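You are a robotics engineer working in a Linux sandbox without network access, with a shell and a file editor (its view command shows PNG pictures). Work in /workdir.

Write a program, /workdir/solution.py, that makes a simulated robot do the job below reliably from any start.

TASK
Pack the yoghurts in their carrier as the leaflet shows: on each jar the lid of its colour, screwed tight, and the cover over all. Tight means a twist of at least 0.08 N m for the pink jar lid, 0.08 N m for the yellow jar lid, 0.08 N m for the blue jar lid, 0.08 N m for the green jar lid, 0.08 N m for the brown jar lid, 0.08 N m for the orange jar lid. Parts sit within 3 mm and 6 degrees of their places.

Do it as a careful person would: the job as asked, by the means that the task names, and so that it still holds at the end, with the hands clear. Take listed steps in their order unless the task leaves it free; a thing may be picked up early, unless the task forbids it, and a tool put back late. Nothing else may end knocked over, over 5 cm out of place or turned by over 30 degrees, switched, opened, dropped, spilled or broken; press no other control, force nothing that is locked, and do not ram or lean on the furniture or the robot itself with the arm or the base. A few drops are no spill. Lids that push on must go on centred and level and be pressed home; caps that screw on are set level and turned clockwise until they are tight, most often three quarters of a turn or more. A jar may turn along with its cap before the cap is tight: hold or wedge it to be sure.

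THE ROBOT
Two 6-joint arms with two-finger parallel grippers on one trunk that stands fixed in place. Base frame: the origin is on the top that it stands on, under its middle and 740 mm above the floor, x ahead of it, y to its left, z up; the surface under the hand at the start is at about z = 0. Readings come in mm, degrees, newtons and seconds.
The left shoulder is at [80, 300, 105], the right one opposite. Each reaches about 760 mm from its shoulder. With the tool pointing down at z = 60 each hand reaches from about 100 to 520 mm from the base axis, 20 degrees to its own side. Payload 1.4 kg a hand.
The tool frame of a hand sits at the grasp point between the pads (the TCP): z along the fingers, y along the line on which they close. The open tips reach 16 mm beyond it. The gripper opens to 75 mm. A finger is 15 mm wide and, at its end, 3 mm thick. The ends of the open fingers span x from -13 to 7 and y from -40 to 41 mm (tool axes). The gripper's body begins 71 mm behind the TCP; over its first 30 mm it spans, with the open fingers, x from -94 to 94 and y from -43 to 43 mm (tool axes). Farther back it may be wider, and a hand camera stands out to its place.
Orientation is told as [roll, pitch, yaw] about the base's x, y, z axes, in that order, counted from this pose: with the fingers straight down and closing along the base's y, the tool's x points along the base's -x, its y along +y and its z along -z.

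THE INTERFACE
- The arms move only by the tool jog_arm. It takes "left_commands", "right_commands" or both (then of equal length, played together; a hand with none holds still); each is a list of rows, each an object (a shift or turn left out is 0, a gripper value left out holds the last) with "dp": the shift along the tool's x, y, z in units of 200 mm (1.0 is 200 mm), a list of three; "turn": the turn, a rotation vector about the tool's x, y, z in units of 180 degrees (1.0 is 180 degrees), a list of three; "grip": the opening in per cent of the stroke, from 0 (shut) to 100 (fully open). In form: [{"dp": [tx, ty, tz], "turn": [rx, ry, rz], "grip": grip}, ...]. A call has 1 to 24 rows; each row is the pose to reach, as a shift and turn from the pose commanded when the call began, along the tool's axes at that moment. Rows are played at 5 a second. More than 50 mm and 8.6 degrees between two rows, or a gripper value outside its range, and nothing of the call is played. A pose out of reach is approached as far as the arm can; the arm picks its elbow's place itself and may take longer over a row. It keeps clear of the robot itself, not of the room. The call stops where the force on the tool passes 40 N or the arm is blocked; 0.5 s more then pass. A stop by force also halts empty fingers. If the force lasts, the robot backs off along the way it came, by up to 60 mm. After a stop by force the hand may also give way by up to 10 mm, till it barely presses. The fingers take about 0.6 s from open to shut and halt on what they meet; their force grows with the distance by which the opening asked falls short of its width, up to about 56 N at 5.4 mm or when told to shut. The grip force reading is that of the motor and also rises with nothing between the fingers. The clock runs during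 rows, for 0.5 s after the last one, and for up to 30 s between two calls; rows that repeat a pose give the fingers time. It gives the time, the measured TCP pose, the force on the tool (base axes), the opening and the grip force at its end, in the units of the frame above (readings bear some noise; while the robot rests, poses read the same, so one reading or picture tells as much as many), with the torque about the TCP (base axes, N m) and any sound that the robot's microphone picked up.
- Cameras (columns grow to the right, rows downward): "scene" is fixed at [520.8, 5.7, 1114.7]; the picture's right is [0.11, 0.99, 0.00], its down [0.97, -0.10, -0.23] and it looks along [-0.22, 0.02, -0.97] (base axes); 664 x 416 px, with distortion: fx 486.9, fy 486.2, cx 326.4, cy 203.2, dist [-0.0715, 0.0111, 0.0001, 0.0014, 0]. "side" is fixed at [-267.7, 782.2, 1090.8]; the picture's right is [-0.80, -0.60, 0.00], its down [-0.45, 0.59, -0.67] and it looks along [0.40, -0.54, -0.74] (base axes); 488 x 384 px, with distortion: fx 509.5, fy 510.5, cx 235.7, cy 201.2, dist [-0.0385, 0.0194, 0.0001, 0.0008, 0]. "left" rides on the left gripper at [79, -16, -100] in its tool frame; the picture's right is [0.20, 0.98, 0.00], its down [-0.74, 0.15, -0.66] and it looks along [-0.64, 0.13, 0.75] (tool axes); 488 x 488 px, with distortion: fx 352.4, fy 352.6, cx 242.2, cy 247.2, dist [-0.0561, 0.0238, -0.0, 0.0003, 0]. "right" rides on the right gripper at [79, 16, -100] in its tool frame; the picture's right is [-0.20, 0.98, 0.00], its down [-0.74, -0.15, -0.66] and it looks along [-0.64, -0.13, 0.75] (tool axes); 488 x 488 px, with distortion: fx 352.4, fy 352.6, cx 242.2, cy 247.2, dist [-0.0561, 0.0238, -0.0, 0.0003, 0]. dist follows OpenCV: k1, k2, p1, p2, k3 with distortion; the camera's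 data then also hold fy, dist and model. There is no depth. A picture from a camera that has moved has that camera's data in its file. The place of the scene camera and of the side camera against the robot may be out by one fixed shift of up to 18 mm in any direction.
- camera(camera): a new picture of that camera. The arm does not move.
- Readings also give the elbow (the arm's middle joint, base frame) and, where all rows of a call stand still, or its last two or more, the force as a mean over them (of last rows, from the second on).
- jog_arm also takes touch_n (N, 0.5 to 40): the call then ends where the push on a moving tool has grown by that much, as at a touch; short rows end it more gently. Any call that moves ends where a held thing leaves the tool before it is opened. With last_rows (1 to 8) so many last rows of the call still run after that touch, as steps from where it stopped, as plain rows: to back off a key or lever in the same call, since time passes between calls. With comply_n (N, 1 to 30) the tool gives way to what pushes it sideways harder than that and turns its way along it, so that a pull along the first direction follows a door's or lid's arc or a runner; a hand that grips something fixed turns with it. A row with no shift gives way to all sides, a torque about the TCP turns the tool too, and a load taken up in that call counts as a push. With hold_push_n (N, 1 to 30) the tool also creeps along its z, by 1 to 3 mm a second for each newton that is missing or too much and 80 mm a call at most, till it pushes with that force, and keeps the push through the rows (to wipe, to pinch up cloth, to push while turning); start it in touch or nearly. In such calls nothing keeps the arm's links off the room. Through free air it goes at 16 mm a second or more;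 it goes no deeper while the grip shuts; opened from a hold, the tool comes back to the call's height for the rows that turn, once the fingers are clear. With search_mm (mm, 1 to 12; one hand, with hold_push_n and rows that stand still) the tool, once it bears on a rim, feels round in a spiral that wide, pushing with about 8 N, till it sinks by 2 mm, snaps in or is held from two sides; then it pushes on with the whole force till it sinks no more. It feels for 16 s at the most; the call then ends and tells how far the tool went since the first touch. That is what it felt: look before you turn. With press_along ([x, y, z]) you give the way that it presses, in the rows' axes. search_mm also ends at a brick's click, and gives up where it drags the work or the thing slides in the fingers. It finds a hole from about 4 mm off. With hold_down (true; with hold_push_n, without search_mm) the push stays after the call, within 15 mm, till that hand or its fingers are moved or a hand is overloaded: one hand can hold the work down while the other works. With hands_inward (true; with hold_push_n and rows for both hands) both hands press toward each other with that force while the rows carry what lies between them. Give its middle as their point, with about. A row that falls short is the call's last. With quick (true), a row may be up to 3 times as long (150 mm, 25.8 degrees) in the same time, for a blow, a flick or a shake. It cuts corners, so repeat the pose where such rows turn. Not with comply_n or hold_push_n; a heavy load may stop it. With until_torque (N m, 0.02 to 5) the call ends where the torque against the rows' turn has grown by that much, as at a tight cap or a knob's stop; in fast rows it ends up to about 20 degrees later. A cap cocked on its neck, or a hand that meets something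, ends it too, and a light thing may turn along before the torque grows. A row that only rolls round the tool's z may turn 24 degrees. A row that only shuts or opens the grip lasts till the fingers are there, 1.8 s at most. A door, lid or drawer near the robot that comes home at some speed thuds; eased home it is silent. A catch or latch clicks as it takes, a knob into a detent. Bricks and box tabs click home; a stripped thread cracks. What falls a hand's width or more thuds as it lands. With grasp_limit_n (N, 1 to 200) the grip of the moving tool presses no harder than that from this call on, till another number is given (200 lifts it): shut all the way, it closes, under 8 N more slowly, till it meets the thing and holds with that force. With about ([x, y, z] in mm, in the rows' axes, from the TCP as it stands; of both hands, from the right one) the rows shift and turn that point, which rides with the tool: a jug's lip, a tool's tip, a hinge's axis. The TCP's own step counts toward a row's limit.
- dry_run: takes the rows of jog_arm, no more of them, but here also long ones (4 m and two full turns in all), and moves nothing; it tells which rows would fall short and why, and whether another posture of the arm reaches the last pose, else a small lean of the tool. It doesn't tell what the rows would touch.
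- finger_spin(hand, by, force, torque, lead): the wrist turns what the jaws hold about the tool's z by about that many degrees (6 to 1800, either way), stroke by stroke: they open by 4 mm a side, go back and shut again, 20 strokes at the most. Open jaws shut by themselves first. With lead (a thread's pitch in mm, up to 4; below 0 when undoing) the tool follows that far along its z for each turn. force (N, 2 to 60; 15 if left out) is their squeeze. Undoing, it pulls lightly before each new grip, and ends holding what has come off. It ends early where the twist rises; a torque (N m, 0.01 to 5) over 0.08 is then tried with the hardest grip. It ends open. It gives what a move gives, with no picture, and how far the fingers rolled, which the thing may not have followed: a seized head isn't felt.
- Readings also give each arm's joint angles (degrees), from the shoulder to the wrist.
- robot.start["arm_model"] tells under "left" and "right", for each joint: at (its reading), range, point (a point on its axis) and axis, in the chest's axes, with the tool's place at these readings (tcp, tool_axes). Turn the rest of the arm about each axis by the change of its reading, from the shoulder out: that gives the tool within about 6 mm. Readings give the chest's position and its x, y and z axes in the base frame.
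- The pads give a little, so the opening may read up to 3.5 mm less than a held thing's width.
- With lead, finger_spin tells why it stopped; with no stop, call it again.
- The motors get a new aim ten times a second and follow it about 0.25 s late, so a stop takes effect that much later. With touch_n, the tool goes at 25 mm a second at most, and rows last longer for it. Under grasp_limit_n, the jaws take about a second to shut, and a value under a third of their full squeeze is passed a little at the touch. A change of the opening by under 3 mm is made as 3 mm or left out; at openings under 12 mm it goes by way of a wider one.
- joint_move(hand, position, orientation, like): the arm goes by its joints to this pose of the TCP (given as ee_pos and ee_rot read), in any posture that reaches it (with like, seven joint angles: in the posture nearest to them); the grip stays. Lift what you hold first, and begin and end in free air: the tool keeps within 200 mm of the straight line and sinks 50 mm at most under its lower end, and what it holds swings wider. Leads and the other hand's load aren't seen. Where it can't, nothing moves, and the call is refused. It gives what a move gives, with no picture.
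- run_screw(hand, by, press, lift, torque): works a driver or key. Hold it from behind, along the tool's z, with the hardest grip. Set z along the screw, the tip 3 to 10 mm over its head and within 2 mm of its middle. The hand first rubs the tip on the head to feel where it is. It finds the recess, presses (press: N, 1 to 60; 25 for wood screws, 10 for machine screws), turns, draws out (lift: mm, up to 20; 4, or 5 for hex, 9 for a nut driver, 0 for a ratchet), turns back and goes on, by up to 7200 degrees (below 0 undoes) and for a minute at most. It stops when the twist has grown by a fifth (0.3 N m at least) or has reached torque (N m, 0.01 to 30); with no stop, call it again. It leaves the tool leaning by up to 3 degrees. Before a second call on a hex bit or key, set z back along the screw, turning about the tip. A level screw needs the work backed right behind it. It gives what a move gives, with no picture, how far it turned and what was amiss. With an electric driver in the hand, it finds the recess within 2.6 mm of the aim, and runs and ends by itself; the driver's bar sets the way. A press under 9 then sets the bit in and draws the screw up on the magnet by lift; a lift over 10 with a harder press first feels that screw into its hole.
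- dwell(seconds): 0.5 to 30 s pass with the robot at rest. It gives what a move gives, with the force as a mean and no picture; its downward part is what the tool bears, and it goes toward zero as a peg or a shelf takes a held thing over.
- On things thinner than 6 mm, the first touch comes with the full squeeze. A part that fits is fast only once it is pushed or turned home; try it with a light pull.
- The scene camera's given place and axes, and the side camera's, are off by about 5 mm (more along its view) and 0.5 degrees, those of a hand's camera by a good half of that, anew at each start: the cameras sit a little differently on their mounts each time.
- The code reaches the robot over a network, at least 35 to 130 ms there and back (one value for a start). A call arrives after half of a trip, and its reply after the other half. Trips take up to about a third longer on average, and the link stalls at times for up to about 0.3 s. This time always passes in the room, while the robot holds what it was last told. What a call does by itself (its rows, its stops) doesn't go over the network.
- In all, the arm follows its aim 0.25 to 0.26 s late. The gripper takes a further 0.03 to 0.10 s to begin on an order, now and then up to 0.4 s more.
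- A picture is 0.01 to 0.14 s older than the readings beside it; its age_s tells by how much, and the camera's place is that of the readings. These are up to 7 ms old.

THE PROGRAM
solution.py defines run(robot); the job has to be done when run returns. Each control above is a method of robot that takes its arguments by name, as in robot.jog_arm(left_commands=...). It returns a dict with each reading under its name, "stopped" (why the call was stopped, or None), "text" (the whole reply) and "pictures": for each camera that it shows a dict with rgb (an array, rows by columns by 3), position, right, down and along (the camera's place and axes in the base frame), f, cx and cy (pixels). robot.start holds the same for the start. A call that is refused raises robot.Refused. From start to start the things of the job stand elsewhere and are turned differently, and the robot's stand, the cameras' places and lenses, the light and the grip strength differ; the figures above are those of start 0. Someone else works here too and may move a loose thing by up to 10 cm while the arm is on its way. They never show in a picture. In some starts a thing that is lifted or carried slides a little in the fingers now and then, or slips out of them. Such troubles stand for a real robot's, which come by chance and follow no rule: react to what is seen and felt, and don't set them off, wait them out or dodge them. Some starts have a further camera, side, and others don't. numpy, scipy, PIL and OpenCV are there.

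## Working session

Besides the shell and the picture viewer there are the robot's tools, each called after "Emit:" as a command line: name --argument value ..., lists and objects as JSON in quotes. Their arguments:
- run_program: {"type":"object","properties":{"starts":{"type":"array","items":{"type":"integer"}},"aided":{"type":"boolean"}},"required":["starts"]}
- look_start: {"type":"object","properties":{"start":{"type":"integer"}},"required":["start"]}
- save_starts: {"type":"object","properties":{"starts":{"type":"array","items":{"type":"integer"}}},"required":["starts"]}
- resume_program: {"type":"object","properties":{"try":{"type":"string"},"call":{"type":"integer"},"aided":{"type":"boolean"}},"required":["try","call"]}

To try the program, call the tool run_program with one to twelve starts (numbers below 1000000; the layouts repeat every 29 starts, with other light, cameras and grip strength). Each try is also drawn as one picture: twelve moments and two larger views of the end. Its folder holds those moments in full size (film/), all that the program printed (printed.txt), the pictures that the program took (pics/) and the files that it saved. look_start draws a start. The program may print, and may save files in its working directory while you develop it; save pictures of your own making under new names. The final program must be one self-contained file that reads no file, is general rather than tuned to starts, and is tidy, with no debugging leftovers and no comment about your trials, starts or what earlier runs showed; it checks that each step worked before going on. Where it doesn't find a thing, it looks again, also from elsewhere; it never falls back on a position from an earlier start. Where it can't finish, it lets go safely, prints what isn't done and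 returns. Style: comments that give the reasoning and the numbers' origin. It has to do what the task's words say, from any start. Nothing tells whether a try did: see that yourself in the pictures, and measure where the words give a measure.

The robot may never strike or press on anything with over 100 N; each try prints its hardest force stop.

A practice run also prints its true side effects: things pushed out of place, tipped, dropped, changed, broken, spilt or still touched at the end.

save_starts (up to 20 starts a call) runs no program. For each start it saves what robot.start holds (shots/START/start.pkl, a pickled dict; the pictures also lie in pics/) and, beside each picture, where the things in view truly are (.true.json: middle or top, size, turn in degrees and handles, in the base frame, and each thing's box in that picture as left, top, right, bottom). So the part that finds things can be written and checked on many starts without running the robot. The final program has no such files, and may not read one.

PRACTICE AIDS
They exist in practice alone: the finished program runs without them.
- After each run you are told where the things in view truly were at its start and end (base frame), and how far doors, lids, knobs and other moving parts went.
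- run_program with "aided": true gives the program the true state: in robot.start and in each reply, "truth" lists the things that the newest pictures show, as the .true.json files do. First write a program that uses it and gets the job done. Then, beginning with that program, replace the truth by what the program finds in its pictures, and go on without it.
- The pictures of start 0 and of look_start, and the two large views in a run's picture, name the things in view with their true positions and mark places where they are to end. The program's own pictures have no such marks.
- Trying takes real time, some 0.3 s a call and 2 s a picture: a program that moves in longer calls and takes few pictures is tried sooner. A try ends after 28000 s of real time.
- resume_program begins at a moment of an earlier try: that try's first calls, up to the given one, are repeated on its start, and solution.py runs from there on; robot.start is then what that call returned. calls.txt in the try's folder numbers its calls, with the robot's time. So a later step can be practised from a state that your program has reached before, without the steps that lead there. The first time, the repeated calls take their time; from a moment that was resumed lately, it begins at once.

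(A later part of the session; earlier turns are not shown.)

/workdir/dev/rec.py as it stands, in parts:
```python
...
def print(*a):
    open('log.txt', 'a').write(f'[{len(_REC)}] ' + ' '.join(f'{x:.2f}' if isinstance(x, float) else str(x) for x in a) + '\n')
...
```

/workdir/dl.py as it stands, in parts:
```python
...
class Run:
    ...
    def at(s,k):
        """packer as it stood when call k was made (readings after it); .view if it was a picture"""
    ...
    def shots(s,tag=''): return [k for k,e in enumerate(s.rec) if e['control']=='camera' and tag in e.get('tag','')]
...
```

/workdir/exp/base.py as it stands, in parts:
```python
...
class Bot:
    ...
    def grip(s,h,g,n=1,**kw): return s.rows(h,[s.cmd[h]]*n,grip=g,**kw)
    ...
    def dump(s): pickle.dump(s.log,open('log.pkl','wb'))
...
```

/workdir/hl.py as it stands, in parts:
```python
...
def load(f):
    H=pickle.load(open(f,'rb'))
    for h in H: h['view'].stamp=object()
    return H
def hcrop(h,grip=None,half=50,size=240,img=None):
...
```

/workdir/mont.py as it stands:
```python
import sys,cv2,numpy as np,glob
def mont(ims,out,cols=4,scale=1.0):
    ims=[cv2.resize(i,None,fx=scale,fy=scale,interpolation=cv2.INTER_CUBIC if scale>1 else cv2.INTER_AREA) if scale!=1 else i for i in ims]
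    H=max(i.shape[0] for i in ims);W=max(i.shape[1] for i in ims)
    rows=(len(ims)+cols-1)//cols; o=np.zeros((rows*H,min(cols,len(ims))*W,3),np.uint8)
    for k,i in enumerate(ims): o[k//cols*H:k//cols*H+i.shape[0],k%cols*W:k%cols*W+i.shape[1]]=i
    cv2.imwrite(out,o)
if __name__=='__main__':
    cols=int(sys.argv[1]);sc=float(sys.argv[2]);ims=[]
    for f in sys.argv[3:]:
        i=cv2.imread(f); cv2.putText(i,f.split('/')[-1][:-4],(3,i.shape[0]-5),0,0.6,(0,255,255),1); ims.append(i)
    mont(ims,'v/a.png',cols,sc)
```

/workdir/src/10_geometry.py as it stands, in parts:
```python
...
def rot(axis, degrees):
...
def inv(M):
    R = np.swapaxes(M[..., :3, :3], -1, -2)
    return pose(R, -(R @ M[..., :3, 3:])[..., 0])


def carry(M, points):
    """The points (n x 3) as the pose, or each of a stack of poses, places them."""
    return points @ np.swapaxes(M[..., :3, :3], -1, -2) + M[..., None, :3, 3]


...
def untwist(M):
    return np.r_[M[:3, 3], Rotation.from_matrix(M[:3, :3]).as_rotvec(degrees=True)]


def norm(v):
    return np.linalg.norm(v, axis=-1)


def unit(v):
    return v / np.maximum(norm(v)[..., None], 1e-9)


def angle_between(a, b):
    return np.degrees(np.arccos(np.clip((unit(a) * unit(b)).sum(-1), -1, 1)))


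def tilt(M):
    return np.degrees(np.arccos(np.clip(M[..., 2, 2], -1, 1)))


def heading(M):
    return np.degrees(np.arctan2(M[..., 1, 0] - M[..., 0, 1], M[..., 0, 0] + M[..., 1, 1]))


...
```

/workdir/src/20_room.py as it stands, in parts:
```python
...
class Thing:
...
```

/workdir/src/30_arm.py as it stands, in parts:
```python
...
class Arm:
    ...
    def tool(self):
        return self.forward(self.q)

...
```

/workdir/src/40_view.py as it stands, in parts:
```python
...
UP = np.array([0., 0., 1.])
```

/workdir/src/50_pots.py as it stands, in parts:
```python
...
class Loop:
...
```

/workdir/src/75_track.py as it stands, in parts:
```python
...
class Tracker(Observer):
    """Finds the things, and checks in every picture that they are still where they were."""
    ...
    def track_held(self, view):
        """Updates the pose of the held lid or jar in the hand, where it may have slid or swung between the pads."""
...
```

```bash
cd /workdir; cat src/55_table.py; sed -n 130,264p src/50_pots.py
```

```text
# ---------------------------------------------------------------- seeing the board, the leaflets, the wall and the cover

class Mosaic:
    """A level grid over the table, on which all views are laid over each other."""

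    def __init__(self, z, cell):
        self.corner, self.cell = np.array([60., -600.]), cell
        x, y = np.meshgrid(np.arange(60, 720, cell), np.arange(-600, 600, cell), indexing='ij')
        self.points = np.stack([x, y, np.full_like(x, z)], -1)

    def layers(self, views, image):
        """For each view its image on the grid, NaN where it shows nothing."""
        layers = []
        for view in views:
            pixels = view.project(self.points)
            shows = (sample(view.free, pixels) > .9) & (norm(self.points - view.at[:3, 3]) < 560)
            layers.append(np.where(shows, sample(image(view), pixels), np.nan))
        return np.array(layers, np.float32)

    def read(self, values, points):
        return sample(values, (points[..., 1::-1] - self.corner[::-1]) / self.cell)


def quantile(layers, share):
    """The quantile of the layers that show each cell."""
    count = np.isfinite(layers).sum(0)
    return np.take_along_axis(np.sort(layers, 0), (np.maximum(count - 1, 0) * share + .5).astype(int)[None], 0)[0]


def see_board(views):
    """Cork and table have one colour, but the board's rim is a line on which all views agree."""
    mosaic = Mosaic(2 * BOARD_HALF[2], 2.5)
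    layers = mosaic.layers(views, lambda view: view.lightness)
    wood = (quantile(mosaic.layers(views, lambda view: view.blueness), .5) < -.2).astype(np.uint8)
    wood = cv2.erode(wood, np.ones((5, 5)))     # the leaflets' feet are such lines too, but white on one side
    slopes = [wood * np.nan_to_num(np.minimum(abs(quantile(np.gradient(layers, axis=k), .5)), .15)) for k in (1, 2)]
    offsets, fits = np.arange(-130, 131.), []
    for yaw in np.arange(-10, 10.1, .5):
        frame, score, middle = shift(370, 0, BOARD_HALF[2]) @ turn(2, yaw), 0, np.zeros(3)
        for k in 0, 1:
            points = np.zeros((2, len(offsets), 100, 3))
            points[..., k] = (offsets + [[-BOARD_HALF[k]], [BOARD_HALF[k]]])[..., None]
            points[..., 1 - k] = np.linspace(-.9, .9, 100) * BOARD_HALF[1 - k]
            lines = np.sqrt(mosaic.read(slopes[k], carry(frame, points)).mean(2)).sum(0)        # both rims must show
            score, middle[k] = score + lines.max(), offsets[lines.argmax()]
        fits.append((score, frame @ shift(*middle)))
    return max(fits, key=lambda fit: fit[0])[1]


def see_fixtures(views, board):
    """The feet of the two leaflets and of the wall: lines beyond the board at which the wood ends. Between the table
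    and the wall there is a gap of some 15 mm."""
    mosaic = Mosaic(0, 2.5)
    blueness = np.clip(quantile(mosaic.layers(views, lambda view: view.blueness), .3), -.35, -.1)

    def foot(start, outward, half, most_yaw):
        gone, yaw = combinations(np.arange(0, 170, 2), np.arange(-most_yaw, most_yaw + .1))
        frames = pose(rot(2, yaw), start + gone[:, None] * outward)
        line = np.outer(np.linspace(-half, half, 60), np.cross(UP, outward))
        steps = sum(np.sign(d) * mosaic.read(blueness, carry(frames, line + d * outward)) for d in (-15, -4, 4, 15))
        return frames[np.argmax(np.nan_to_num(steps).mean(1))]

    x, y = board[:2, 3]
    ahead, right = np.array([1., 0, 0]), np.array([0., -1, 0])
    return ([foot(np.array([x + BOARD_HALF[0], y + side, 0]), ahead, 190, 6) for side in (-220, 220)],
            foot(np.array([x, y - BOARD_HALF[1], 0]), right, 200, 3) @ shift(y=-14))


def box_silhouette(box, at, view, spacing):
    """Points on the edges of a box that bound it in the view, their directions, and the way to its middle."""
    camera, parts = carry(inv(at @ box.at), view.at[None, :3, 3])[0], []
    for axis, first, second in itertools.product(range(3), (-1, 1), (-1, 1)):
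        i, j = (axis + 1) % 3, (axis + 2) % 3
        if (first * camera[i] > box.half[i]) != (second * camera[j] > box.half[j]):
            points = np.zeros((max(int(2 * box.half[axis] / spacing), 2), 3))
            points[:, axis] = np.linspace(3 - box.half[axis], box.half[axis] - 3, len(points))
            points[:, i], points[:, j] = first * box.half[i], second * box.half[j]
            parts.append((carry(box.at, points), np.tile(np.eye(3)[axis], (len(points), 1)), -unit(points)))
    return map(np.concatenate, zip(*parts))


def bar_edges(at, view, weight):
    creamy = view.cached('creamy', lambda: view.lightness - 2 * view.blueness)
    return Edges(*box_silhouette(COVER_BAR, at, view, 4), creamy, .06, weight)


def cover_outline(at, view):
    """The cover is a clear blue box with a white bar on top."""
    return [Edges(*box_silhouette(COVER_BODY, at, view, 7), view.blueness, .03), bar_edges(at, view, .7)]


def hovering_outline(at, view):
    """Over the carrier, the step from wood to white could pass for the cover's lower edge. So only what is bluer
    than white counts, which makes the cover look a millimetre smaller all round."""
    image = view.cached('bluer', lambda: np.clip(view.blueness, -.05, .15))
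    points, along, inward = box_silhouette(Prism(COVER_BODY.at, COVER_BODY.half - (1.1, 1.1, .2)), at, view, 7)
    lower = points[:, 2] < 1 - COVER_HALF[2]
    return [bar_edges(at, view, 1.3)] + [Edges(points[part], along[part], inward[part], image, .02, weight)
                                         for part, weight in ((lower, .5), (~lower, 1))]


def level_prior(degrees):
    return lambda poses: np.degrees(poses[:, :2, 2]) / degrees


def fit_cover(guess, views, reaches=(10, 7, 4, 2.5, 1.5), prisms=()):
    """The share of the cover's outline that is there, and its pose."""
    at, support = snap(guess, views, cover_outline, reaches, level_prior(1.5), prisms)
    on_steps, seen = support.sum(0)
    return on_steps / (seen + 15), at


def see_cover(views, room, carrier):
    """At the level of its top the cover is bluish in every view, and what lies round it is not."""
    mosaic = Mosaic(78, 5.)
    blue = (np.clip(quantile(mosaic.layers(views, lambda view: view.blueness), .25), -.3, 0) + .15) / .15
    blue[Prism(carrier, CARRIER_HALF + (0, 0, 60)).distance(mosaic.points) < 0] = -.5
    below = mosaic.points.reshape(-1, 3) * (1, 1, 0)
    blue[Prism(room.board, BOARD_HALF + (40, 30, 20)).distance(below).reshape(blue.shape) > 0] = 0      # floor, wall
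    blue = np.nan_to_num(blue)
    grid = np.stack(np.meshgrid(*[np.arange(-34, 35) * mosaic.cell] * 2, indexing='ij'), -1)
    guesses = []
    for yaw in range(-180, 0, 4):
        outside = (abs(grid @ rot(2, yaw)[:2, :2]) - COVER_HALF[:2]).max(-1)
        match = cv2.filter2D(blue, -1, np.select([outside < -25, outside < 0, outside < 20], [.4, 1, -1.], 0),
                             borderType=cv2.BORDER_CONSTANT)
        guesses.append((match.max(), yaw, below[match.argmax()]))
    fits, tried = [], []
    for _, yaw, middle in sorted(guesses, key=lambda guess: -guess[0]):
        if len(tried) < 8 and all(abs(wrap(yaw - other, 180)) > 10 for other in tried):
            tried.append(yaw)
            guess = shift(*middle[:2], 2 * BOARD_HALF[2] + COVER_HALF[2]) @ turn(2, yaw)
            shown = [sample(view.free, view.project(carry(guess, TOP_RIM[0]))).mean() * sharpness(view, middle)
                     for view in views]
            fits.append(fit_cover(guess, [views[k] for k in np.argsort(shown)[-5:]], (16, 10, 7, 4, 2.5, 1.5)))
    return max(fits, key=lambda fit: fit[0])
            votes[norm(np.cross(thing.at[:3, 3] - eyes, rays)) < 38] = 0
        if votes.max() <= .1:
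            return
        place = places[np.argmax(votes)]
        yield place
        votes[norm(np.cross(place - eyes, rays)) < 28] = 0


def agreement(kind, colour, at, views):
    """How well a loop at this pose and the colour near it cover each other, from 0 to 1, and the area (mm2) that
    this rests on."""
    both = either = 0
    for view in views:
        shown, coloured = LOOPS[kind].overlap(at, view, colour)
        weight = sharpness(view, at[:3, 3])
        both += 2 * weight * coloured
        either += weight * (shown + colour_round(at[None, :3, 3], view, colour)[0][0])
    return both / max(either, 1), either / 2


def search_loop(kind, colour, place, views):
    """The loop's pose near a place, by breeding poses: those that cover most colour and least else live on."""
    random = np.random.default_rng(0)

    def jiggled(poses, mm, degrees):
        turns = Rotation.from_rotvec(random.normal(0, degrees, (len(poses), 3)), degrees=True).as_matrix()
        return poses @ pose(turns, random.normal(0, mm, (len(poses), 3)))

    poses = np.r_[jiggled(np.tile(pose(p=place), (150, 1, 1)), 7, 10) @ turn(2, random.uniform(0, 90, 150)),
                  jiggled(np.tile(pose(p=place), (450 if kind == 'jar' else 50, 1, 1)), 7, 90)]
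    for size in 1, .8, .6, .5, .4, .3, .2, .15:
        gain = 0
        for view in views:
            shown, coloured = LOOPS[kind].overlap(poses, view, colour)
            nearer = norm(place - view.at[:3, 3]) / norm(poses[:, :3, 3] - view.at[:3, 3])
            gain += sharpness(view, place) * nearer ** 2 * (coloured - .5 * shown)
        best = poses[np.argsort(-gain)[:int(6 + 24 * size)]]
        poses = np.r_[best, jiggled(np.resize(best, (180, 4, 4)), 5 * size, 14 * size)]
    return best[0]


def best_views(views, place, colour, count=6):
    """The views that show a place best, the very best last."""
    worth = []
    for view in views:
        area, share = colour_round(place[None], view, colour)
        worth.append(share[0] ** 2 * np.clip(area[0] / 600, .2, 1) * (300 / norm(place - view.at[:3, 3])) ** 2)
    return [views[k] for k in np.argsort(worth)[-count:] if worth[k] > .03]


YOGHURT_TINTS = {'pink': (.18, .06), 'yellow': (.05, -.27), 'blue': (.04, .15),
                 'green': (-.04, -.23), 'brown': (.2, -.18), 'orange': (.17, -.25)}


def mouth_up(colour, band, views):
    """How much more the pictures look as if the jar's mouth lay along the band's +z than along its -z.

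    On one side of the band there is yoghurt. On the other there is the neck, whose glass makes things greener."""
    body = np.array(combinations((-18, -6, 6, 18), (-18, -6, 6, 18), (-20, -26, -32, -36))).T
    neck = 12 * sunflower(20) + 28 * UP
    evidence = 0
    for view, end in itertools.product(views, (1, -1)):
        pixels = view.project(carry(band, np.r_[body, neck] * end))
        counts = sample(view.free, pixels) * (1 - sample(view.colour(colour), pixels))
        tints = sample(view.tint, pixels)
        unlike = np.minimum(norm(tints - YOGHURT_TINTS[colour]), .2)
        unlike[len(body):] = np.clip(tints[len(body):].sum(1) / 2, -.15, .05)
        evidence -= end * np.average(unlike, weights=counts + 1e-6) * sharpness(view, band[:3, 3])
    return evidence / len(views)


def fit_lid(colour, guess, views):
    """An outline alone leaves a lid's tilt open, so the fit starts from several and the best supported one wins."""
    place = pose(p=guess[:3, 3])
    starts = [place, guess] + [place @ turn(2, way) @ turn(0, 22) for way in range(0, 360, 60)]
    fits = [snap(at, views, loop_outline('lid', colour), (4, 3, 2, 1, 1)) for at in starts]
    at, support = max(fits, key=lambda fit: 2 * fit[1][:, 0].sum() - fit[1][:, 1].sum())
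    return (at if at[2, 2] > 0 else at @ turn(0, 180)), support


def fit_jar(colour, band, views):
    """The jar's pose from a guess at its band's, with the mouth taken to be the higher end."""
    band, support = snap(band, views, loop_outline('jar', colour), (4, 3, 2, 1, 1))
    at = band @ shift(z=-BAND_Z)
    return (at if at[2, 2] > 0 else upended(at)), support


def upended(at):
    """The other pose of a jar that has its band in the same place."""
    return at @ shift(z=2 * BAND_Z) @ turn(0, 180)


def loop_pose(thing, at):
    return at @ shift(z=BAND_Z) if thing.kind == 'jar' else at


def merit(thing, at, support, views):
    """From 0 to 1; true fits reach 0.4 to 0.9, and a lid's shape on a jar or a jar's on a lid mostly under 0.3."""
    cover, area = agreement(thing.kind, thing.colour, loop_pose(thing, at), views)
    on_steps, seen = support.sum(0)
    return cover * on_steps / (seen + 15) * area / (area + 150) * (-5 < at[2, 3] < 140)


def find_pot(thing, place, views):
    """The merit and the pose of a lid or jar near a place."""
    chosen = best_views(views, place, thing.colour)
    guess = search_loop(thing.kind, thing.colour, place, chosen) if chosen else None
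    if guess is None or agreement(thing.kind, thing.colour, guess, chosen)[0] < .45:
        return 0, None
    chosen = best_views(views, guess[:3, 3], thing.colour)
    at, support = (fit_lid if thing.kind == 'lid' else fit_jar)(thing.colour, guess, chosen)
    return merit(thing, at, support, chosen), at


def outline_of(thing, held=False):
    """The outline of a lid, a jar or the cover, in the thing's own frame."""
    if thing.kind == 'cover':
        return cover_outline
    outline = loop_outline(thing.kind, thing.colour, held)
    return lambda at, view: moved_edges(outline, at, loop_pose(thing, pose()), view)


def moved_edges(outline, at, within, view):
    """The edges of a shape that sits within another one."""
    parts = outline(at @ within, view)
    for edges in parts:
        edges.points = carry(within, edges.points)
        edges.along, edges.inward = edges.along @ within[:3, :3].T, edges.inward @ within[:3, :3].T
    return parts


def refit(thing, at, views, prior=None, prisms=(), reaches=(6, 4, 3, 2, 1, 1), held=False):
    """Refines a pose that is nearly right. Also gives the share of the outline that the last view bears out."""
    at, support = snap(at, views, outline_of(thing, held), reaches, prior, prisms)
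    return at, support[-1, 0] / (support[-1, 1] + 6)
```

```bash
cd /workdir; sed -n '/^\[35[0-9]\]/,/^\[40[0-9]\]/p' runs/016_start4/log.txt | cut -c1-200; echo; sed -n '/^\[30[0-9]\]/,/^\[44[0-9]\]/p' runs/016_start28/log.txt | cut -c1-200
```

```text
[357] take -> w 47.9 pitch -40 h 9 grip [ 1.2  0.1 10.3] pink lid [492.  19.  60.] tilt 1 err [1. 0. 4.] truetilt 1
[359] look_at_work -> off seat [-0.2 -4.4 32.9] tilt 2.4 yaw -30.0 grip [ 2.5 -0.6  6.9] pitch -38 h 7 | true off seat [-2.  2. 30.] yaw 4 tilt 1
[364] look_at_work -> off seat [ 1.7  0.2 21.6] tilt 0.2 yaw -30.0 grip [ 2.2 -0.2  7.3] pitch -38 h 7 | true off seat [ 1.  6. 18.] yaw 4 tilt 2
[365] sink -> at [ 2.7  6.5 15.6] tilt 2.7 yaw -29.7 F [0.4, 0.8, 3.9]
[367] feel_round -> at [0.9 2.4 9.1] tilt 1.3 yaw -29.9 F [-1.9, -0.4, 3.0]
[367] the pink lid stands on the rim
[371] look_at_work -> off seat [-4.9 -5.1 36.6] tilt 12.3 yaw 15.1 grip [2.  0.  5.1] pitch -51 h 5 | true off seat [-8. -1. 34.] yaw -37 tilt 12
[376] look_at_work -> off seat [-0.2  0.5 22.7] tilt 0.2 yaw 15.0 grip [1.3 0.  5.7] pitch -51 h 5 | true off seat [-1.  3. 21.] yaw -37 tilt 0
[377] sink -> at [-2.4  0.9  8.5] tilt 1.0 yaw 15.1 F [-1.2, 1.0, 2.0]
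[379] feel_round -> at [-0.9  1.1  8.4] tilt 1.3 yaw 15.0 F [1.0, -2.2, 4.1]
[379] the pink lid stands on the rim
[381] set_down [252.5 307.5  20. ] tilt 0
[395] locate -> 2 views pink lid [264. 301.  20.] tilt 1 err [-3. -2.  0.] truetilt 0
[396] take left pitch -20 h 12 askew 0
[406] take -> w 47.3 pitch -21 h 9 grip [ 0.8 -0.2  9.4] pink lid [250. 292.  72.] tilt 2 err [-4. -2.  2.] truetilt 1

[308] take -> w 47.8 pitch -31 h 8 grip [2.5 0.2 7.3] pink lid [ 356. -141.   71.] tilt 1 err [-6. -1.  6.] truetilt 0
[310] look_at_work -> off seat [ 2.  -5.  33.6] tilt 2.0 yaw -0.8 grip [ 2.6 -0.5  7.5] pitch -31 h 8 | true off seat [ 0. -4. 32.] yaw -36 tilt 2
[313] look_at_work -> off seat [-0.5  0.8 21.8] tilt 0.6 yaw 0.2 grip [ 2.5 -0.4  7.8] pitch -31 h 8 | true off seat [-2.  2. 20.] yaw -34 tilt 0
[314] sink -> at [0.8 1.7 8.2] tilt 1.2 yaw 0.3 F [-0.9, -0.3, 3.8]
[316] feel_round -> at [-0.1  1.1  6.8] tilt 0.9 yaw 0.1 F [-1.7, 0.0, 2.0]
[317]    stroke 17 turned 127.31 before 0.00  h 5.24 [-0.08, 0.02, 0.08] w 47.80
[322]    stroke 19 turned 142.35 before 127.31  h 3.88 [-0.02, -0.06, 0.06] w 47.50
[327]    stroke 19 turned 142.22 before 269.66  h 2.50 [-0.01, 0.01, 0.06] w 47.30
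[332]    stroke 13 turned 42.44 before 411.88 stopped in row 7 ( h 2.26 [0.05, 0.0, -0.05] w 47.80
[333]    stroke 8 turned 4.43 before 454.32 stopped in row 3 ( h 1.76 [-0.03, -0.04, -0.13] w 47.30
[336] pack -> True true off seat [0. 0. 0.] yaw -33 tilt 0
[336] pack ==== yellow lid real 1039 cpu 75 mem 299
[339] locate -> 1 views yellow lid [ 305. -181.   24.] tilt 1 err [-2. -1.  4.] truetilt 0
[339] take left pitch -30 h 12 askew 0
[349] take -> w 47.5 pitch -30 h 10 grip [ 2.2 -0.1  9.9] yellow lid [ 288. -169.   67.] tilt 2 err [-4. -1.  5.] truetilt 1
[351] look_at_work -> off seat [ 2.2 -5.7 34.2] tilt 0.6 yaw 29.3 grip [ 2.5 -0.3  9.3] pitch -30 h 9 | true off seat [ 0. -4. 32.] yaw 41 tilt 1
[356] look_at_work -> off seat [-1.9 -0.3 21.7] tilt 0.9 yaw 30.1 grip [ 2.5 -0.4  8.8] pitch -30 h 9 | true off seat [-3.  2. 19.] yaw 41 tilt 2
[357] sink -> at [-0.2 -1.3  7.6] tilt 0.5 yaw 30.0 F [-0.5, -1.4, 4.0]
[359] feel_round -> at [ 0.6 -1.3  7.3] tilt 0.3 yaw 29.8 F [-0.7, 0.5, 2.5]
[360]    stroke 13 turned 96.97 before 0.00  h 6.49 [-0.03, 0.02, 0.07] w 47.50
[365]    stroke 17 turned 127.29 before 96.97  h 4.40 [-0.01, 0.02, 0.07] w 47.30
[370]    stroke 17 turned 127.12 before 224.26  h 1.15 [0.0, -0.01, 0.05] w 47.80
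[375]    stroke 17 turned 102.58 before 351.38 stopped in row 15  h -0.63 [0.03, -0.01, -0.04] w 47.80
[380]    stroke 11 turned 3.76 before 453.96 stopped in row 3 ( h -0.61 [0.03, -0.08, -0.11] w 47.80
[383] pack -> True true off seat [-1.  0.  0.] yaw 44 tilt 0
[383] pack ==== blue lid real 1258 cpu 78 mem 299
[386] locate -> 1 views blue lid [ 201. -201.   23.] tilt 24 err [-1. -1.  6.] truetilt 25
[386] take left pitch -40 h 11 askew 0
[399] take -> w 47.8 pitch -38 h 9 grip [-1.2 -0.8 11.8] blue lid [ 196. -179.   68.] tilt 20 err [ 1. -0.  7.] truetilt 20
[401] track_held -> worth 0.62
[401] look_at_work -> off seat [ 0.5 -4.7 36.5] tilt 3.6 yaw -15.5 grip [-2.4 -0.1 11.9] pitch -35 h 8 | true off seat [ 3. -2. 35.] yaw 23 tilt 4
[406] look_at_work -> off seat [-0.4  1.7 21.6] tilt 3.7 yaw -15.2 grip [-3.2 -0.3 12.3] pitch -32 h 9 | true off seat [ 1.  5. 19.] yaw 24 tilt 5
[408] look_at_work -> off seat [ 1.2  0.7 21.7] tilt 1.0 yaw -15.1 grip [-3.8 -0.6 13. ] pitch -30 h 9 | true off seat [ 2.  3. 20.] yaw 24 tilt 3
[409] sink -> at [-0.5 -0.   7.8] tilt 0.8 yaw -14.9 F [1.4, -2.2, 3.4]
[411] feel_round -> at [ 0.3 -0.4  7.9] tilt 1.0 yaw -14.9 F [3.3, -4.0, 3.8]
[411] the blue lid stands on the rim
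[415] look_at_work -> off seat [-5.6 -3.8 26.4] tilt 2.8 yaw -14.6 grip [-4.3 -0.6 13.7] pitch -27 h 10 | true off seat [-5. -3. 24.] yaw 24 tilt 3
[420] look_at_work -> off seat [ 0.4  0.  21.9] tilt 1.4 yaw -14.8 grip [-4.5 -0.5 14.2] pitch -28 h 10 | true off seat [ 1.  1. 20.] yaw 24 tilt 2
[421] sink -> at [0.2 1.1 7.1] tilt 0.9 yaw -14.6 F [0.2, 0.1, 0.8]
[422]    stroke 8 turned 59.53 before 0.00  h 5.93 [-0.01, -0.1, 0.09] w 47.00
[427]    stroke 14 turned 104.48 before 59.53  h 2.25 [0.01, -0.03, 0.07] w 48.00
[432]    stroke 14 turned 104.46 before 164.00  h -0.73 [-0.03, 0.0, 0.07] w 47.50
[434] jog_arm was refused: row 1 steps farther than a row can; nothing moved
[442]    stroke 16 turned 119.42 before 268.46  h -0.60 [-0.01, 0.07, 0.07] w 47.50
```

```bash
cd /workdir; cat hl.py | head -60; cat mkheld.py; ls runs | tr '\n' ' '; du -sh runs; df -h . | tail -1
```

```text
from dl import *
def load(f):
    H=pickle.load(open(f,'rb'))
    for h in H: h['view'].stamp=object()
    return H
def hcrop(h,grip=None,half=50,size=240,img=None):
    v=h['view']; at=v.tool@(h['after'] if h['after'] is not None else h['grip']); im=bgr(v) if img is None else cv2.cvtColor((255*np.clip(img,0,1)).astype(np.uint8),cv2.COLOR_GRAY2BGR)
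    u=v.project(at[None,:3,3])[0]; d=norm(at[:3,3]-v.at[:3,3]); hh=half*v.focal[0]/d; k=size/(2*hh)
    M=np.array([[k,0,size/2-k*u[0]],[0,k,size/2-k*u[1]]]); im=cv2.warpAffine(im,M,(size,size),flags=cv2.INTER_CUBIC)
    if grip is not None:
        at=v.tool@grip
        for e in outline_of(Thing(h['kind'],h['c']))(at,v):
            if len(e.points): dots(im,v.project(carry(at,e.points))*k+M[:,2],(0,0,255),1,.8)
    return im
from dl import *
S=[]
for d in sys.argv[2:]:
    R=Run('./'+d); n=d[5:]
    for k in R.shots():
        st=R.rec[k]['state']; h=R.rec[k]['kw']['camera']
        if not st['arms'][h]['held'] or st['arms'][h]['held']=='cover': continue
        p=R.at(k); v=p.view; a=v.arm; after=R.rec[min(k+1,len(R.rec)-1)]['state']['arms'][h]['grip']
        S.append(dict(n=n,k=k,kind=a.held.kind,c=a.held.colour,grip=a.grip,after=after,view=v,tag=R.rec[k]['tag'],width=a.width,T=p.truth.get(f'{a.held.colour} '+('yoghurt jar' if a.held.kind=='jar' else 'jar lid'))))
        v.stamp=None; a.link=None; a.held=None
pickle.dump(S,open(sys.argv[1],'wb')); print(len(S))
003_start0 004_start0 004_start16 005_start16 006_start16 007_start16 008_start16 009_start1 010_start1 011_start15 011_start19 011_start23 012_start11 012_start13 012_start14 012_start17 012_start22 012_start25 012_start27 012_start9 013_start0 013_start12 013_start6 014_start0 014_start1 015_start1 015_start10 015_start11 015_start13 015_start14 015_start2 015_start4 015_start7 015_start8 015_start9 016_start11 016_start14 016_start15 016_start19 016_start2 016_start25 016_start28 016_start4 2.9G	runs
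/dev/vda        252G  5.1G   77G   7% /
```

```bash
cd /workdir; cat > b3.py <<'E'
from dl import *
import sys
# error of held-thing estimate relative to the carrier, split along / across the ray
def tn(t): return {'jar': f'{t.colour} yoghurt jar', 'lid': f'{t.colour} jar lid', 'cover': 'carrier cover', 'carrier': 'yoghurt carrier'}[t.kind]
for name in sys.argv[1:]:
    r=Run(name); last={}
    for k in r.shots('line_up/look_at_work'):
        if k+1>=len(r.rec): continue
        p=r.at(k+1); p0=r.at(k); v=p0.view; arm=next(a for a in p.arms if a.name==v.arm.name); t=arm.held
        if t is None or t.kind=='cover': continue
        T={x['name']:x for x in r.rec[k]['reply'].get('truth') or []}
        if tn(t) not in T or 'yoghurt carrier' not in T: continue
        C=T['yoghurt carrier']; y=C['yaw']+180*round((heading(p.carrier.at)-C['yaw'])/180)
        true=carry(p.carrier.at,((np.array(T[tn(t)]['centre'])-C['centre'])@rot(2,y))[None])[0]
        est=(v.tool@arm.grip)[:3,3]; ray=unit(est-v.at[:3,3]); e=est-true
        side=v.tool[:3,1]; up=np.cross(ray,side)
        print(name,k,arm.name,f'{t.name:11s}','along %5.1f side %5.1f up %5.1f'%(e@ray,e@side,e@up),'dist %.0f'%norm(est-v.at[:3,3]),'slant %.0f'%angle_between(-ray,UP),'grip',arm.grip[:3,3].round(1),'f',v.focal[0].round())
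E
python3 b3.py 016_start4 016_start28 016_start11 016_start14
```

```text
016_start4 94 left pink jar    along   0.0 side  -0.6 up  -0.6 dist 139 slant 48 grip [ 2.9  0.1 15.4] f 352.0
016_start4 105 left pink jar    along  -1.2 side  -0.7 up  -0.1 dist 142 slant 47 grip [ 5.9 -0.1 21.3] f 352.0
016_start4 183 right yellow jar  along  -0.6 side  -0.1 up  -0.3 dist 135 slant 78 grip [11.6  0.5 11.6] f 352.0
016_start4 213 right blue jar    along  -0.2 side  -0.2 up  -0.4 dist 136 slant 78 grip [10.7  0.3 12.6] f 352.0
016_start4 239 right green jar   along  -0.5 side  -0.1 up  -0.9 dist 137 slant 76 grip [14.4  0.3 15.9] f 352.0
016_start4 282 left brown jar   along  -0.1 side  -0.5 up  -1.1 dist 137 slant 48 grip [ 2.7  0.1 13.3] f 352.0
016_start4 334 right orange jar  along   0.9 side  -0.4 up  -0.1 dist 133 slant 90 grip [13.8  0.4 10.1] f 352.0
016_start4 363 left pink lid    along  -6.5 side  -0.5 up   0.8 dist 133 slant 73 grip [ 2.2 -0.2  7.3] f 352.0
016_start4 375 left pink lid    along  -2.9 side   1.0 up   0.2 dist 132 slant 86 grip [1.3 0.  5.7] f 352.0
016_start4 412 left pink lid    along  -1.2 side  -1.3 up  -0.9 dist 134 slant 54 grip [ 1.2 -0.4  8.8] f 352.0
016_start4 415 left pink lid    along  -2.1 side  -1.7 up  -0.1 dist 133 slant 55 grip [ 3.8 -0.4  8.6] f 352.0
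016_start4 419 left pink lid    along  -1.8 side  -1.5 up  -1.3 dist 133 slant 54 grip [ 3.8 -0.4  8.5] f 352.0
016_start4 466 right yellow lid  along  -3.6 side   0.6 up  -0.0 dist 140 slant 75 grip [ 2.7  0.5 11.7] f 352.0
016_start4 585 right blue lid    along  -0.3 side   1.2 up  -1.0 dist 139 slant 56 grip [0.9 0.4 9.5] f 352.0
016_start4 651 left green lid   along   0.3 side  -1.5 up  -1.1 dist 135 slant 43 grip [ 2.3 -0.1 10. ] f 352.0
016_start4 692 right brown lid   along  -1.0 side  -0.7 up  -0.6 dist 140 slant 56 grip [ 0.4  0.6 10.1] f 352.0
016_start4 735 right orange lid  along  -0.7 side  -0.1 up   0.2 dist 144 slant 57 grip [-0.5  0.8 14. ] f 352.0
016_start28 98 left pink jar    along   0.0 side   0.6 up   0.2 dist 143 slant 50 grip [ 2.2 -0.  14.3] f 352.0
016_start28 127 right yellow jar  along  -1.5 side   0.1 up   0.1 dist 132 slant 77 grip [15.2  0.4 11.3] f 352.0
016_start28 158 right blue jar    along  -0.2 side   0.3 up  -0.2 dist 135 slant 78 grip [ 9.7  0.5 11.6] f 352.0
016_start28 188 right green jar   along   2.6 side  -1.7 up  -1.8 dist 137 slant 76 grip [12.3  0.4 15.8] f 352.0
016_start28 218 left brown jar   along   1.5 side   0.3 up  -0.1 dist 143 slant 50 grip [ 3.8  0.  15.5] f 352.0
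016_start28 275 left orange jar  along   0.3 side  -0.3 up   0.1 dist 130 slant 91 grip [13.8 -0.   6. ] f 352.0
016_start28 287 left orange jar  along   0.7 side   0.4 up  -0.2 dist 128 slant 90 grip [19.5  0.2  6.8] f 352.0
016_start28 312 left pink lid    along  -2.2 side  -0.4 up   0.0 dist 138 slant 66 grip [ 2.5 -0.4  7.8] f 352.0
016_start28 355 left yellow lid  along  -3.4 side  -0.4 up   0.7 dist 138 slant 65 grip [ 2.5 -0.4  8.8] f 352.0
016_start28 405 left blue lid    along  -4.4 side   0.4 up   0.4 dist 145 slant 72 grip [-3.2 -0.3 12.3] f 352.0
016_start28 407 left blue lid    along  -3.1 side  -0.3 up   0.1 dist 145 slant 68 grip [-3.8 -0.6 13. ] f 352.0
016_start28 419 left blue lid    along  -2.1 side   0.4 up   0.1 dist 147 slant 64 grip [-4.5 -0.5 14.2] f 352.0
016_start28 470 right green lid   along  -2.5 side  -0.9 up   0.0 dist 138 slant 76 grip [1.3 0.6 9.8] f 352.0
016_start28 516 right brown lid   along   0.1 side  -0.7 up  -0.4 dist 138 slant 55 grip [0.8 0.5 9.9] f 352.0
016_start28 591 right orange lid  along  -2.0 side  -0.5 up   0.0 dist 135 slant 57 grip [2.9 0.7 7. ] f 352.0
016_start11 91 left pink jar    along   0.9 side  -0.3 up  -1.3 dist 139 slant 47 grip [ 3.7 -0.9 14.5] f 352.0
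016_start11 117 right yellow jar  along  -1.1 side   0.4 up   0.2 dist 139 slant 49 grip [ 3.8  0.1 15.5] f 352.0
016_start11 155 left blue jar    along  -1.0 side   1.3 up  -0.3 dist 137 slant 61 grip [ 7.4 -0.8 14.2] f 352.0
016_start11 211 right green jar   along  -0.1 side  -1.0 up  -0.2 dist 125 slant 90 grip [13.1  0.1  5.4] f 352.0
016_start11 282 left brown jar   along   2.2 side   2.0 up  -1.8 dist 132 slant 78 grip [11.  -0.9 10.2] f 352.0
016_start11 313 right orange jar  along   0.5 side   0.3 up  -0.4 dist 142 slant 37 grip [-0.7 -0.  15.6] f 352.0
016_start11 355 right pink lid    along  -2.5 side  -0.4 up  -0.5 dist 136 slant 85 grip [ 3.5  0.1 11.7] f 352.0
016_start11 367 right pink lid    along  -3.4 side   0.3 up  -0.3 dist 135 slant 96 grip [ 4.2  0.8 10.5] f 352.0
016_start14 91 left pink jar    along   0.1 side  -0.7 up   0.1 dist 142 slant 36 grip [-1.2 -0.1 17.3] f 352.0
016_start14 118 left yellow jar  along  -2.0 side   0.6 up   0.4 dist 130 slant 78 grip [ 8.9 -0.1 10.4] f 352.0
016_start14 151 right blue jar    along   0.5 side   0.5 up   0.4 dist 135 slant 48 grip [ 1.8  0.5 13.4] f 352.0
016_start14 204 right green jar   along   1.4 side  -1.1 up  -1.6 dist 132 slant 78 grip [ 9.   0.6 14.5] f 352.0
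016_start14 232 left brown jar   along   2.0 side   0.2 up   0.0 dist 137 slant 49 grip [ 3.1 -0.  14.8] f 352.0
016_start14 261 right orange jar  along   2.6 side  -2.1 up  -1.9 dist 128 slant 80 grip [8.6 0.4 9.5] f 352.0
016_start14 263 right orange jar  along   2.4 side  -2.6 up  -2.1 dist 128 slant 79 grip [8.8 0.3 9.3] f 352.0
016_start14 289 right pink lid    along  -1.3 side  -0.4 up   0.2 dist 132 slant 76 grip [2.6 0.8 9.5] f 352.0
016_start14 350 right yellow lid  along   0.7 side   0.5 up  -0.3 dist 135 slant 66 grip [ 0.8  0.9 12.4] f 352.0
016_start14 394 right blue lid    along   0.9 side  -0.8 up  -0.3 dist 135 slant 57 grip [-0.4  0.8 11.5] f 352.0
016_start14 435 right green lid   along  -1.2 side  -0.5 up  -0.4 dist 135 slant 67 grip [-0.7  0.8 11.4] f 352.0
016_start14 483 right brown lid   along  -0.2 side  -0.8 up  -0.8 dist 134 slant 56 grip [ 0.7  0.7 10.7] f 352.0
016_start14 530 right orange lid  along  -1.5 side  -0.6 up   0.0 dist 131 slant 48 grip [1.9 0.8 7.9] f 352.0
```

```bash
cd /workdir; cat > mkh2.py <<'E'
from dl import *
def tn(t): return {'jar': f'{t.colour} yoghurt jar', 'lid': f'{t.colour} jar lid', 'cover': 'carrier cover', 'carrier': 'yoghurt carrier'}[t.kind]
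S=[]
for d in sys.argv[2:]:
    r=Run('./'+d)
    for k in r.shots('look_at_work'):
        if k+1>=len(r.rec): continue
        st=r.rec[k]['state']; h=r.rec[k]['kw']['camera']
        if not st['arms'][h]['held'] or st['arms'][h]['held']=='cover': continue
        T={x['name']:x for x in r.rec[k]['reply'].get('truth') or []}
        p0=r.at(k); v=p0.view; a=v.arm; t=a.held
        if tn(t) not in T or 'yoghurt carrier' not in T: continue
        s1=r.rec[k+1]['state']; cat=s1['things']['carrier'][0]
        C=T['yoghurt carrier']; y=C['yaw']+180*round((heading(cat)-C['yaw'])/180)
        true=carry(cat,((np.array(T[tn(t)]['centre'])-C['centre'])@rot(2,y))[None])[0]
        S.append(dict(n=d[5:],k=k,kind=t.kind,c=t.colour,grip=a.grip,after=s1['arms'][h]['grip'],view=v,tag=r.rec[k]['tag'],width=a.width,true=true,T=T[tn(t)]))
        v.stamp=None; a.link=None; a.held=None
pickle.dump(S,open(sys.argv[1],'wb')); print(len(S))
E
python3 mkh2.py h2.pkl runs/015_start* runs/016_start* 2>&1 | tail -3
cat > b4.py <<'E'
from hl import *
H=[h for h in load('h2.pkl') if h['kind']=='lid' and 'line_up' in h['tag'] and h['after'] is not None]
print(len(H))
def err(h,g):
    v=h['view']; est=(v.tool@g)[:3,3]; ray=unit(est-v.at[:3,3]); return (est-h['true'])@ray, angle_between(-ray,(v.tool@g)[:3,2])
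H.sort(key=lambda h:err(h,h['after'])[0])
ims=[]
for h in H[:10]+H[-2:]:
    im=hcrop(h,h['after'],half=36,size=480); e=err(h,h['after']); cv2.putText(im,f"{h['n']} {h['k']} {e[0]:.1f} s{e[1]:.0f}",(3,18),0,.6,(0,255,255),2); ims.append(im)
mont(ims,'m216.png',4)
E
python3 b4.py
```

```text
208
54
```

View /workdir/m216.png

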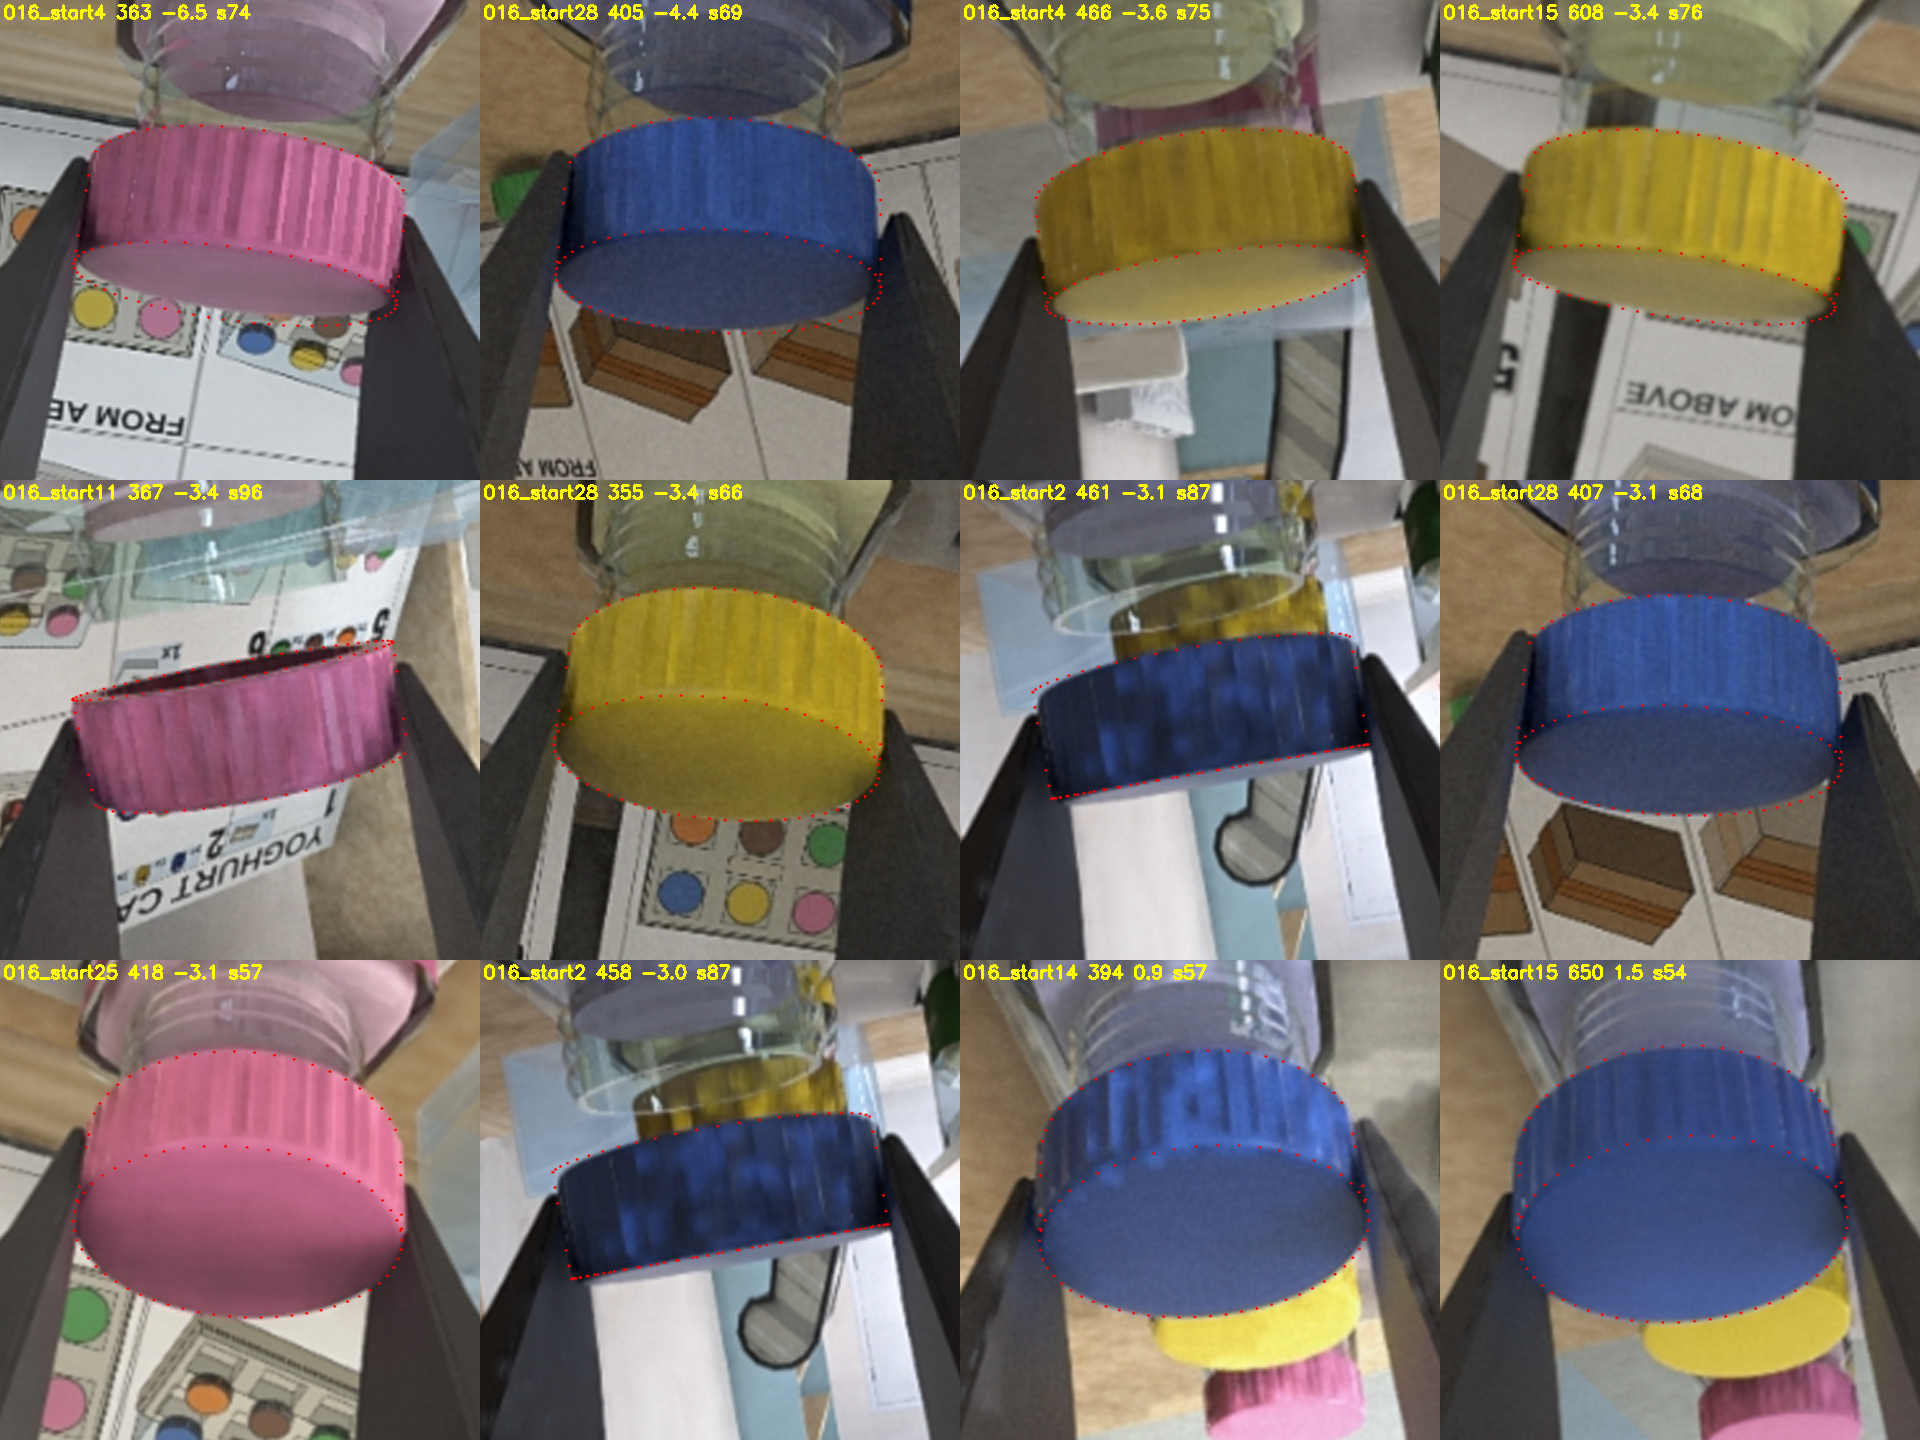

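```bash
cd /workdir; cat > b5.py <<'E'
import hl
from hl import *
import dl
H=[h for h in load('h2.pkl') if h['kind']=='lid' and h['after'] is not None and h['n']>'015']
print(len(H))
class P: pass
def run_all():
    out=[]
    for h in H:
        v=h['view']; a=v.arm; t=Thing('lid',h['c']); a.held=t; a.grip=h['grip']
        class L: readings={a.name+'_gripper_width':h['width']}
        a.link=L; p=P(); Tracker.track_held(p,v); g=a.grip
        est=(v.tool@g)[:3,3]; ray=unit(est-v.at[:3,3]); e=est-h['true']
        out.append((e@ray, angle_between(-ray,(v.tool@g)[:3,2]),p.worth,tilt(v.tool@g)-h['T']['tilt']))
    return np.array(out)
for R,Hh in ((23.7,7.7),(23.7,7.9),(23.7,8.0),(23.9,8.0),(23.7,8.15)):
    dl.LID=Loop(R,R,Hh,True)
    o=run_all()
    print(R,Hh,*[f'[{a}-{b}] n{m.sum()} {o[m,0].mean():.1f}±{o[m,0].std():.1f}' for a,b in ((0,52),(52,62),(62,72),(72,82),(82,120)) for m in [(o[:,1]>=a)&(o[:,1]<b)]],'worth %.2f'%o[:,2].mean(),'max %.1f'%abs(o[:,0]).max())
E
time python3 b5.py
```

```text
100
23.7 7.7 [0-52] n6 -0.6±1.0 [52-62] n41 -0.8±1.1 [62-72] n24 -1.5±1.3 [72-82] n14 -3.2±1.7 [82-120] n15 -2.8±1.0 worth 0.75 max 7.0
23.7 7.9 [0-52] n6 -0.1±1.0 [52-62] n41 0.1±1.0 [62-72] n24 -0.0±1.2 [72-82] n14 -1.4±1.7 [82-120] n15 -1.3±3.1 worth 0.76 max 12.3
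23.7 8.0 [0-52] n6 0.3±1.1 [52-62] n41 0.5±1.0 [62-72] n24 0.7±1.1 [72-82] n14 -0.3±1.5 [82-120] n15 0.2±3.1 worth 0.76 max 11.1
23.9 8.0 [0-52] n6 1.1±1.2 [52-62] n41 1.3±1.0 [62-72] n24 1.3±1.1 [72-82] n14 0.1±1.7 [82-120] n15 0.5±3.2 worth 0.76 max 10.9
23.7 8.15 [0-52] n6 0.9±1.3 [52-62] n42 1.3±0.8 [62-72] n25 1.7±1.1 [72-82] n12 1.3±1.8 [82-120] n15 2.2±3.5 worth 0.76 max 10.3
real	0m55.428s
user	0m53.915s
sys	0m2.414s
```

```bash
cd /workdir; cat > b6.py <<'E'
import hl
from hl import *
import dl
H=[h for h in load('h2.pkl') if h['kind']=='lid' and h['after'] is not None and h['n']>'015']
class P: pass
dl.LID=Loop(23.7,23.7,7.95,True)
for h in H:
    v=h['view']; a=v.arm; t=Thing('lid',h['c']); a.held=t; a.grip=h['grip']
    class L: readings={a.name+'_gripper_width':h['width']}
    a.link=L; p=P(); Tracker.track_held(p,v); g=a.grip
    est=(v.tool@g)[:3,3]; ray=unit(est-v.at[:3,3]); e=est-h['true']; h['g']=g; h['e']=e@ray; h['w']=p.worth; h['dt']=tilt(v.tool@g)-h['T']['tilt']
H.sort(key=lambda h:-abs(h['e'])-abs(h['dt']))
ims=[]
for h in H[:8]:
    im=hcrop(h,h['g'],half=36,size=480); cv2.putText(im,f"{h['n']} {h['k']} {h['e']:.1f} w{h['w']:.2f} dt{h['dt']:.1f}",(3,18),0,.6,(0,255,255),2); ims.append(im)
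    print(h['n'],h['k'],untwist(inv(h['grip'])@h['g']))
mont(ims,'m217.png',4)
E
python3 b6.py
```

```text
016_start11 362 [-9.22 -0.44  1.03  1.1   9.82 -0.  ]
016_start4 363 [ 1.55  1.55 -0.75  0.19  0.08 -0.  ]
016_start4 358 [-0.53 -0.79  1.06  0.52 -2.35 -0.  ]
016_start2 363 [ 0.65 -0.49  0.91 -2.86  1.45 -0.  ]
016_start19 495 [-0.05 -1.84 -0.33  0.07  0.11 -0.  ]
016_start28 511 [ 3.14  0.23 -2.33  1.3  -2.27 -0.  ]
016_start2 358 [ 0.32  1.16  1.41 -0.73  3.21 -0.  ]
016_start2 458 [-3.92 -0.09 -0.19  0.13 -0.   -0.  ]
```

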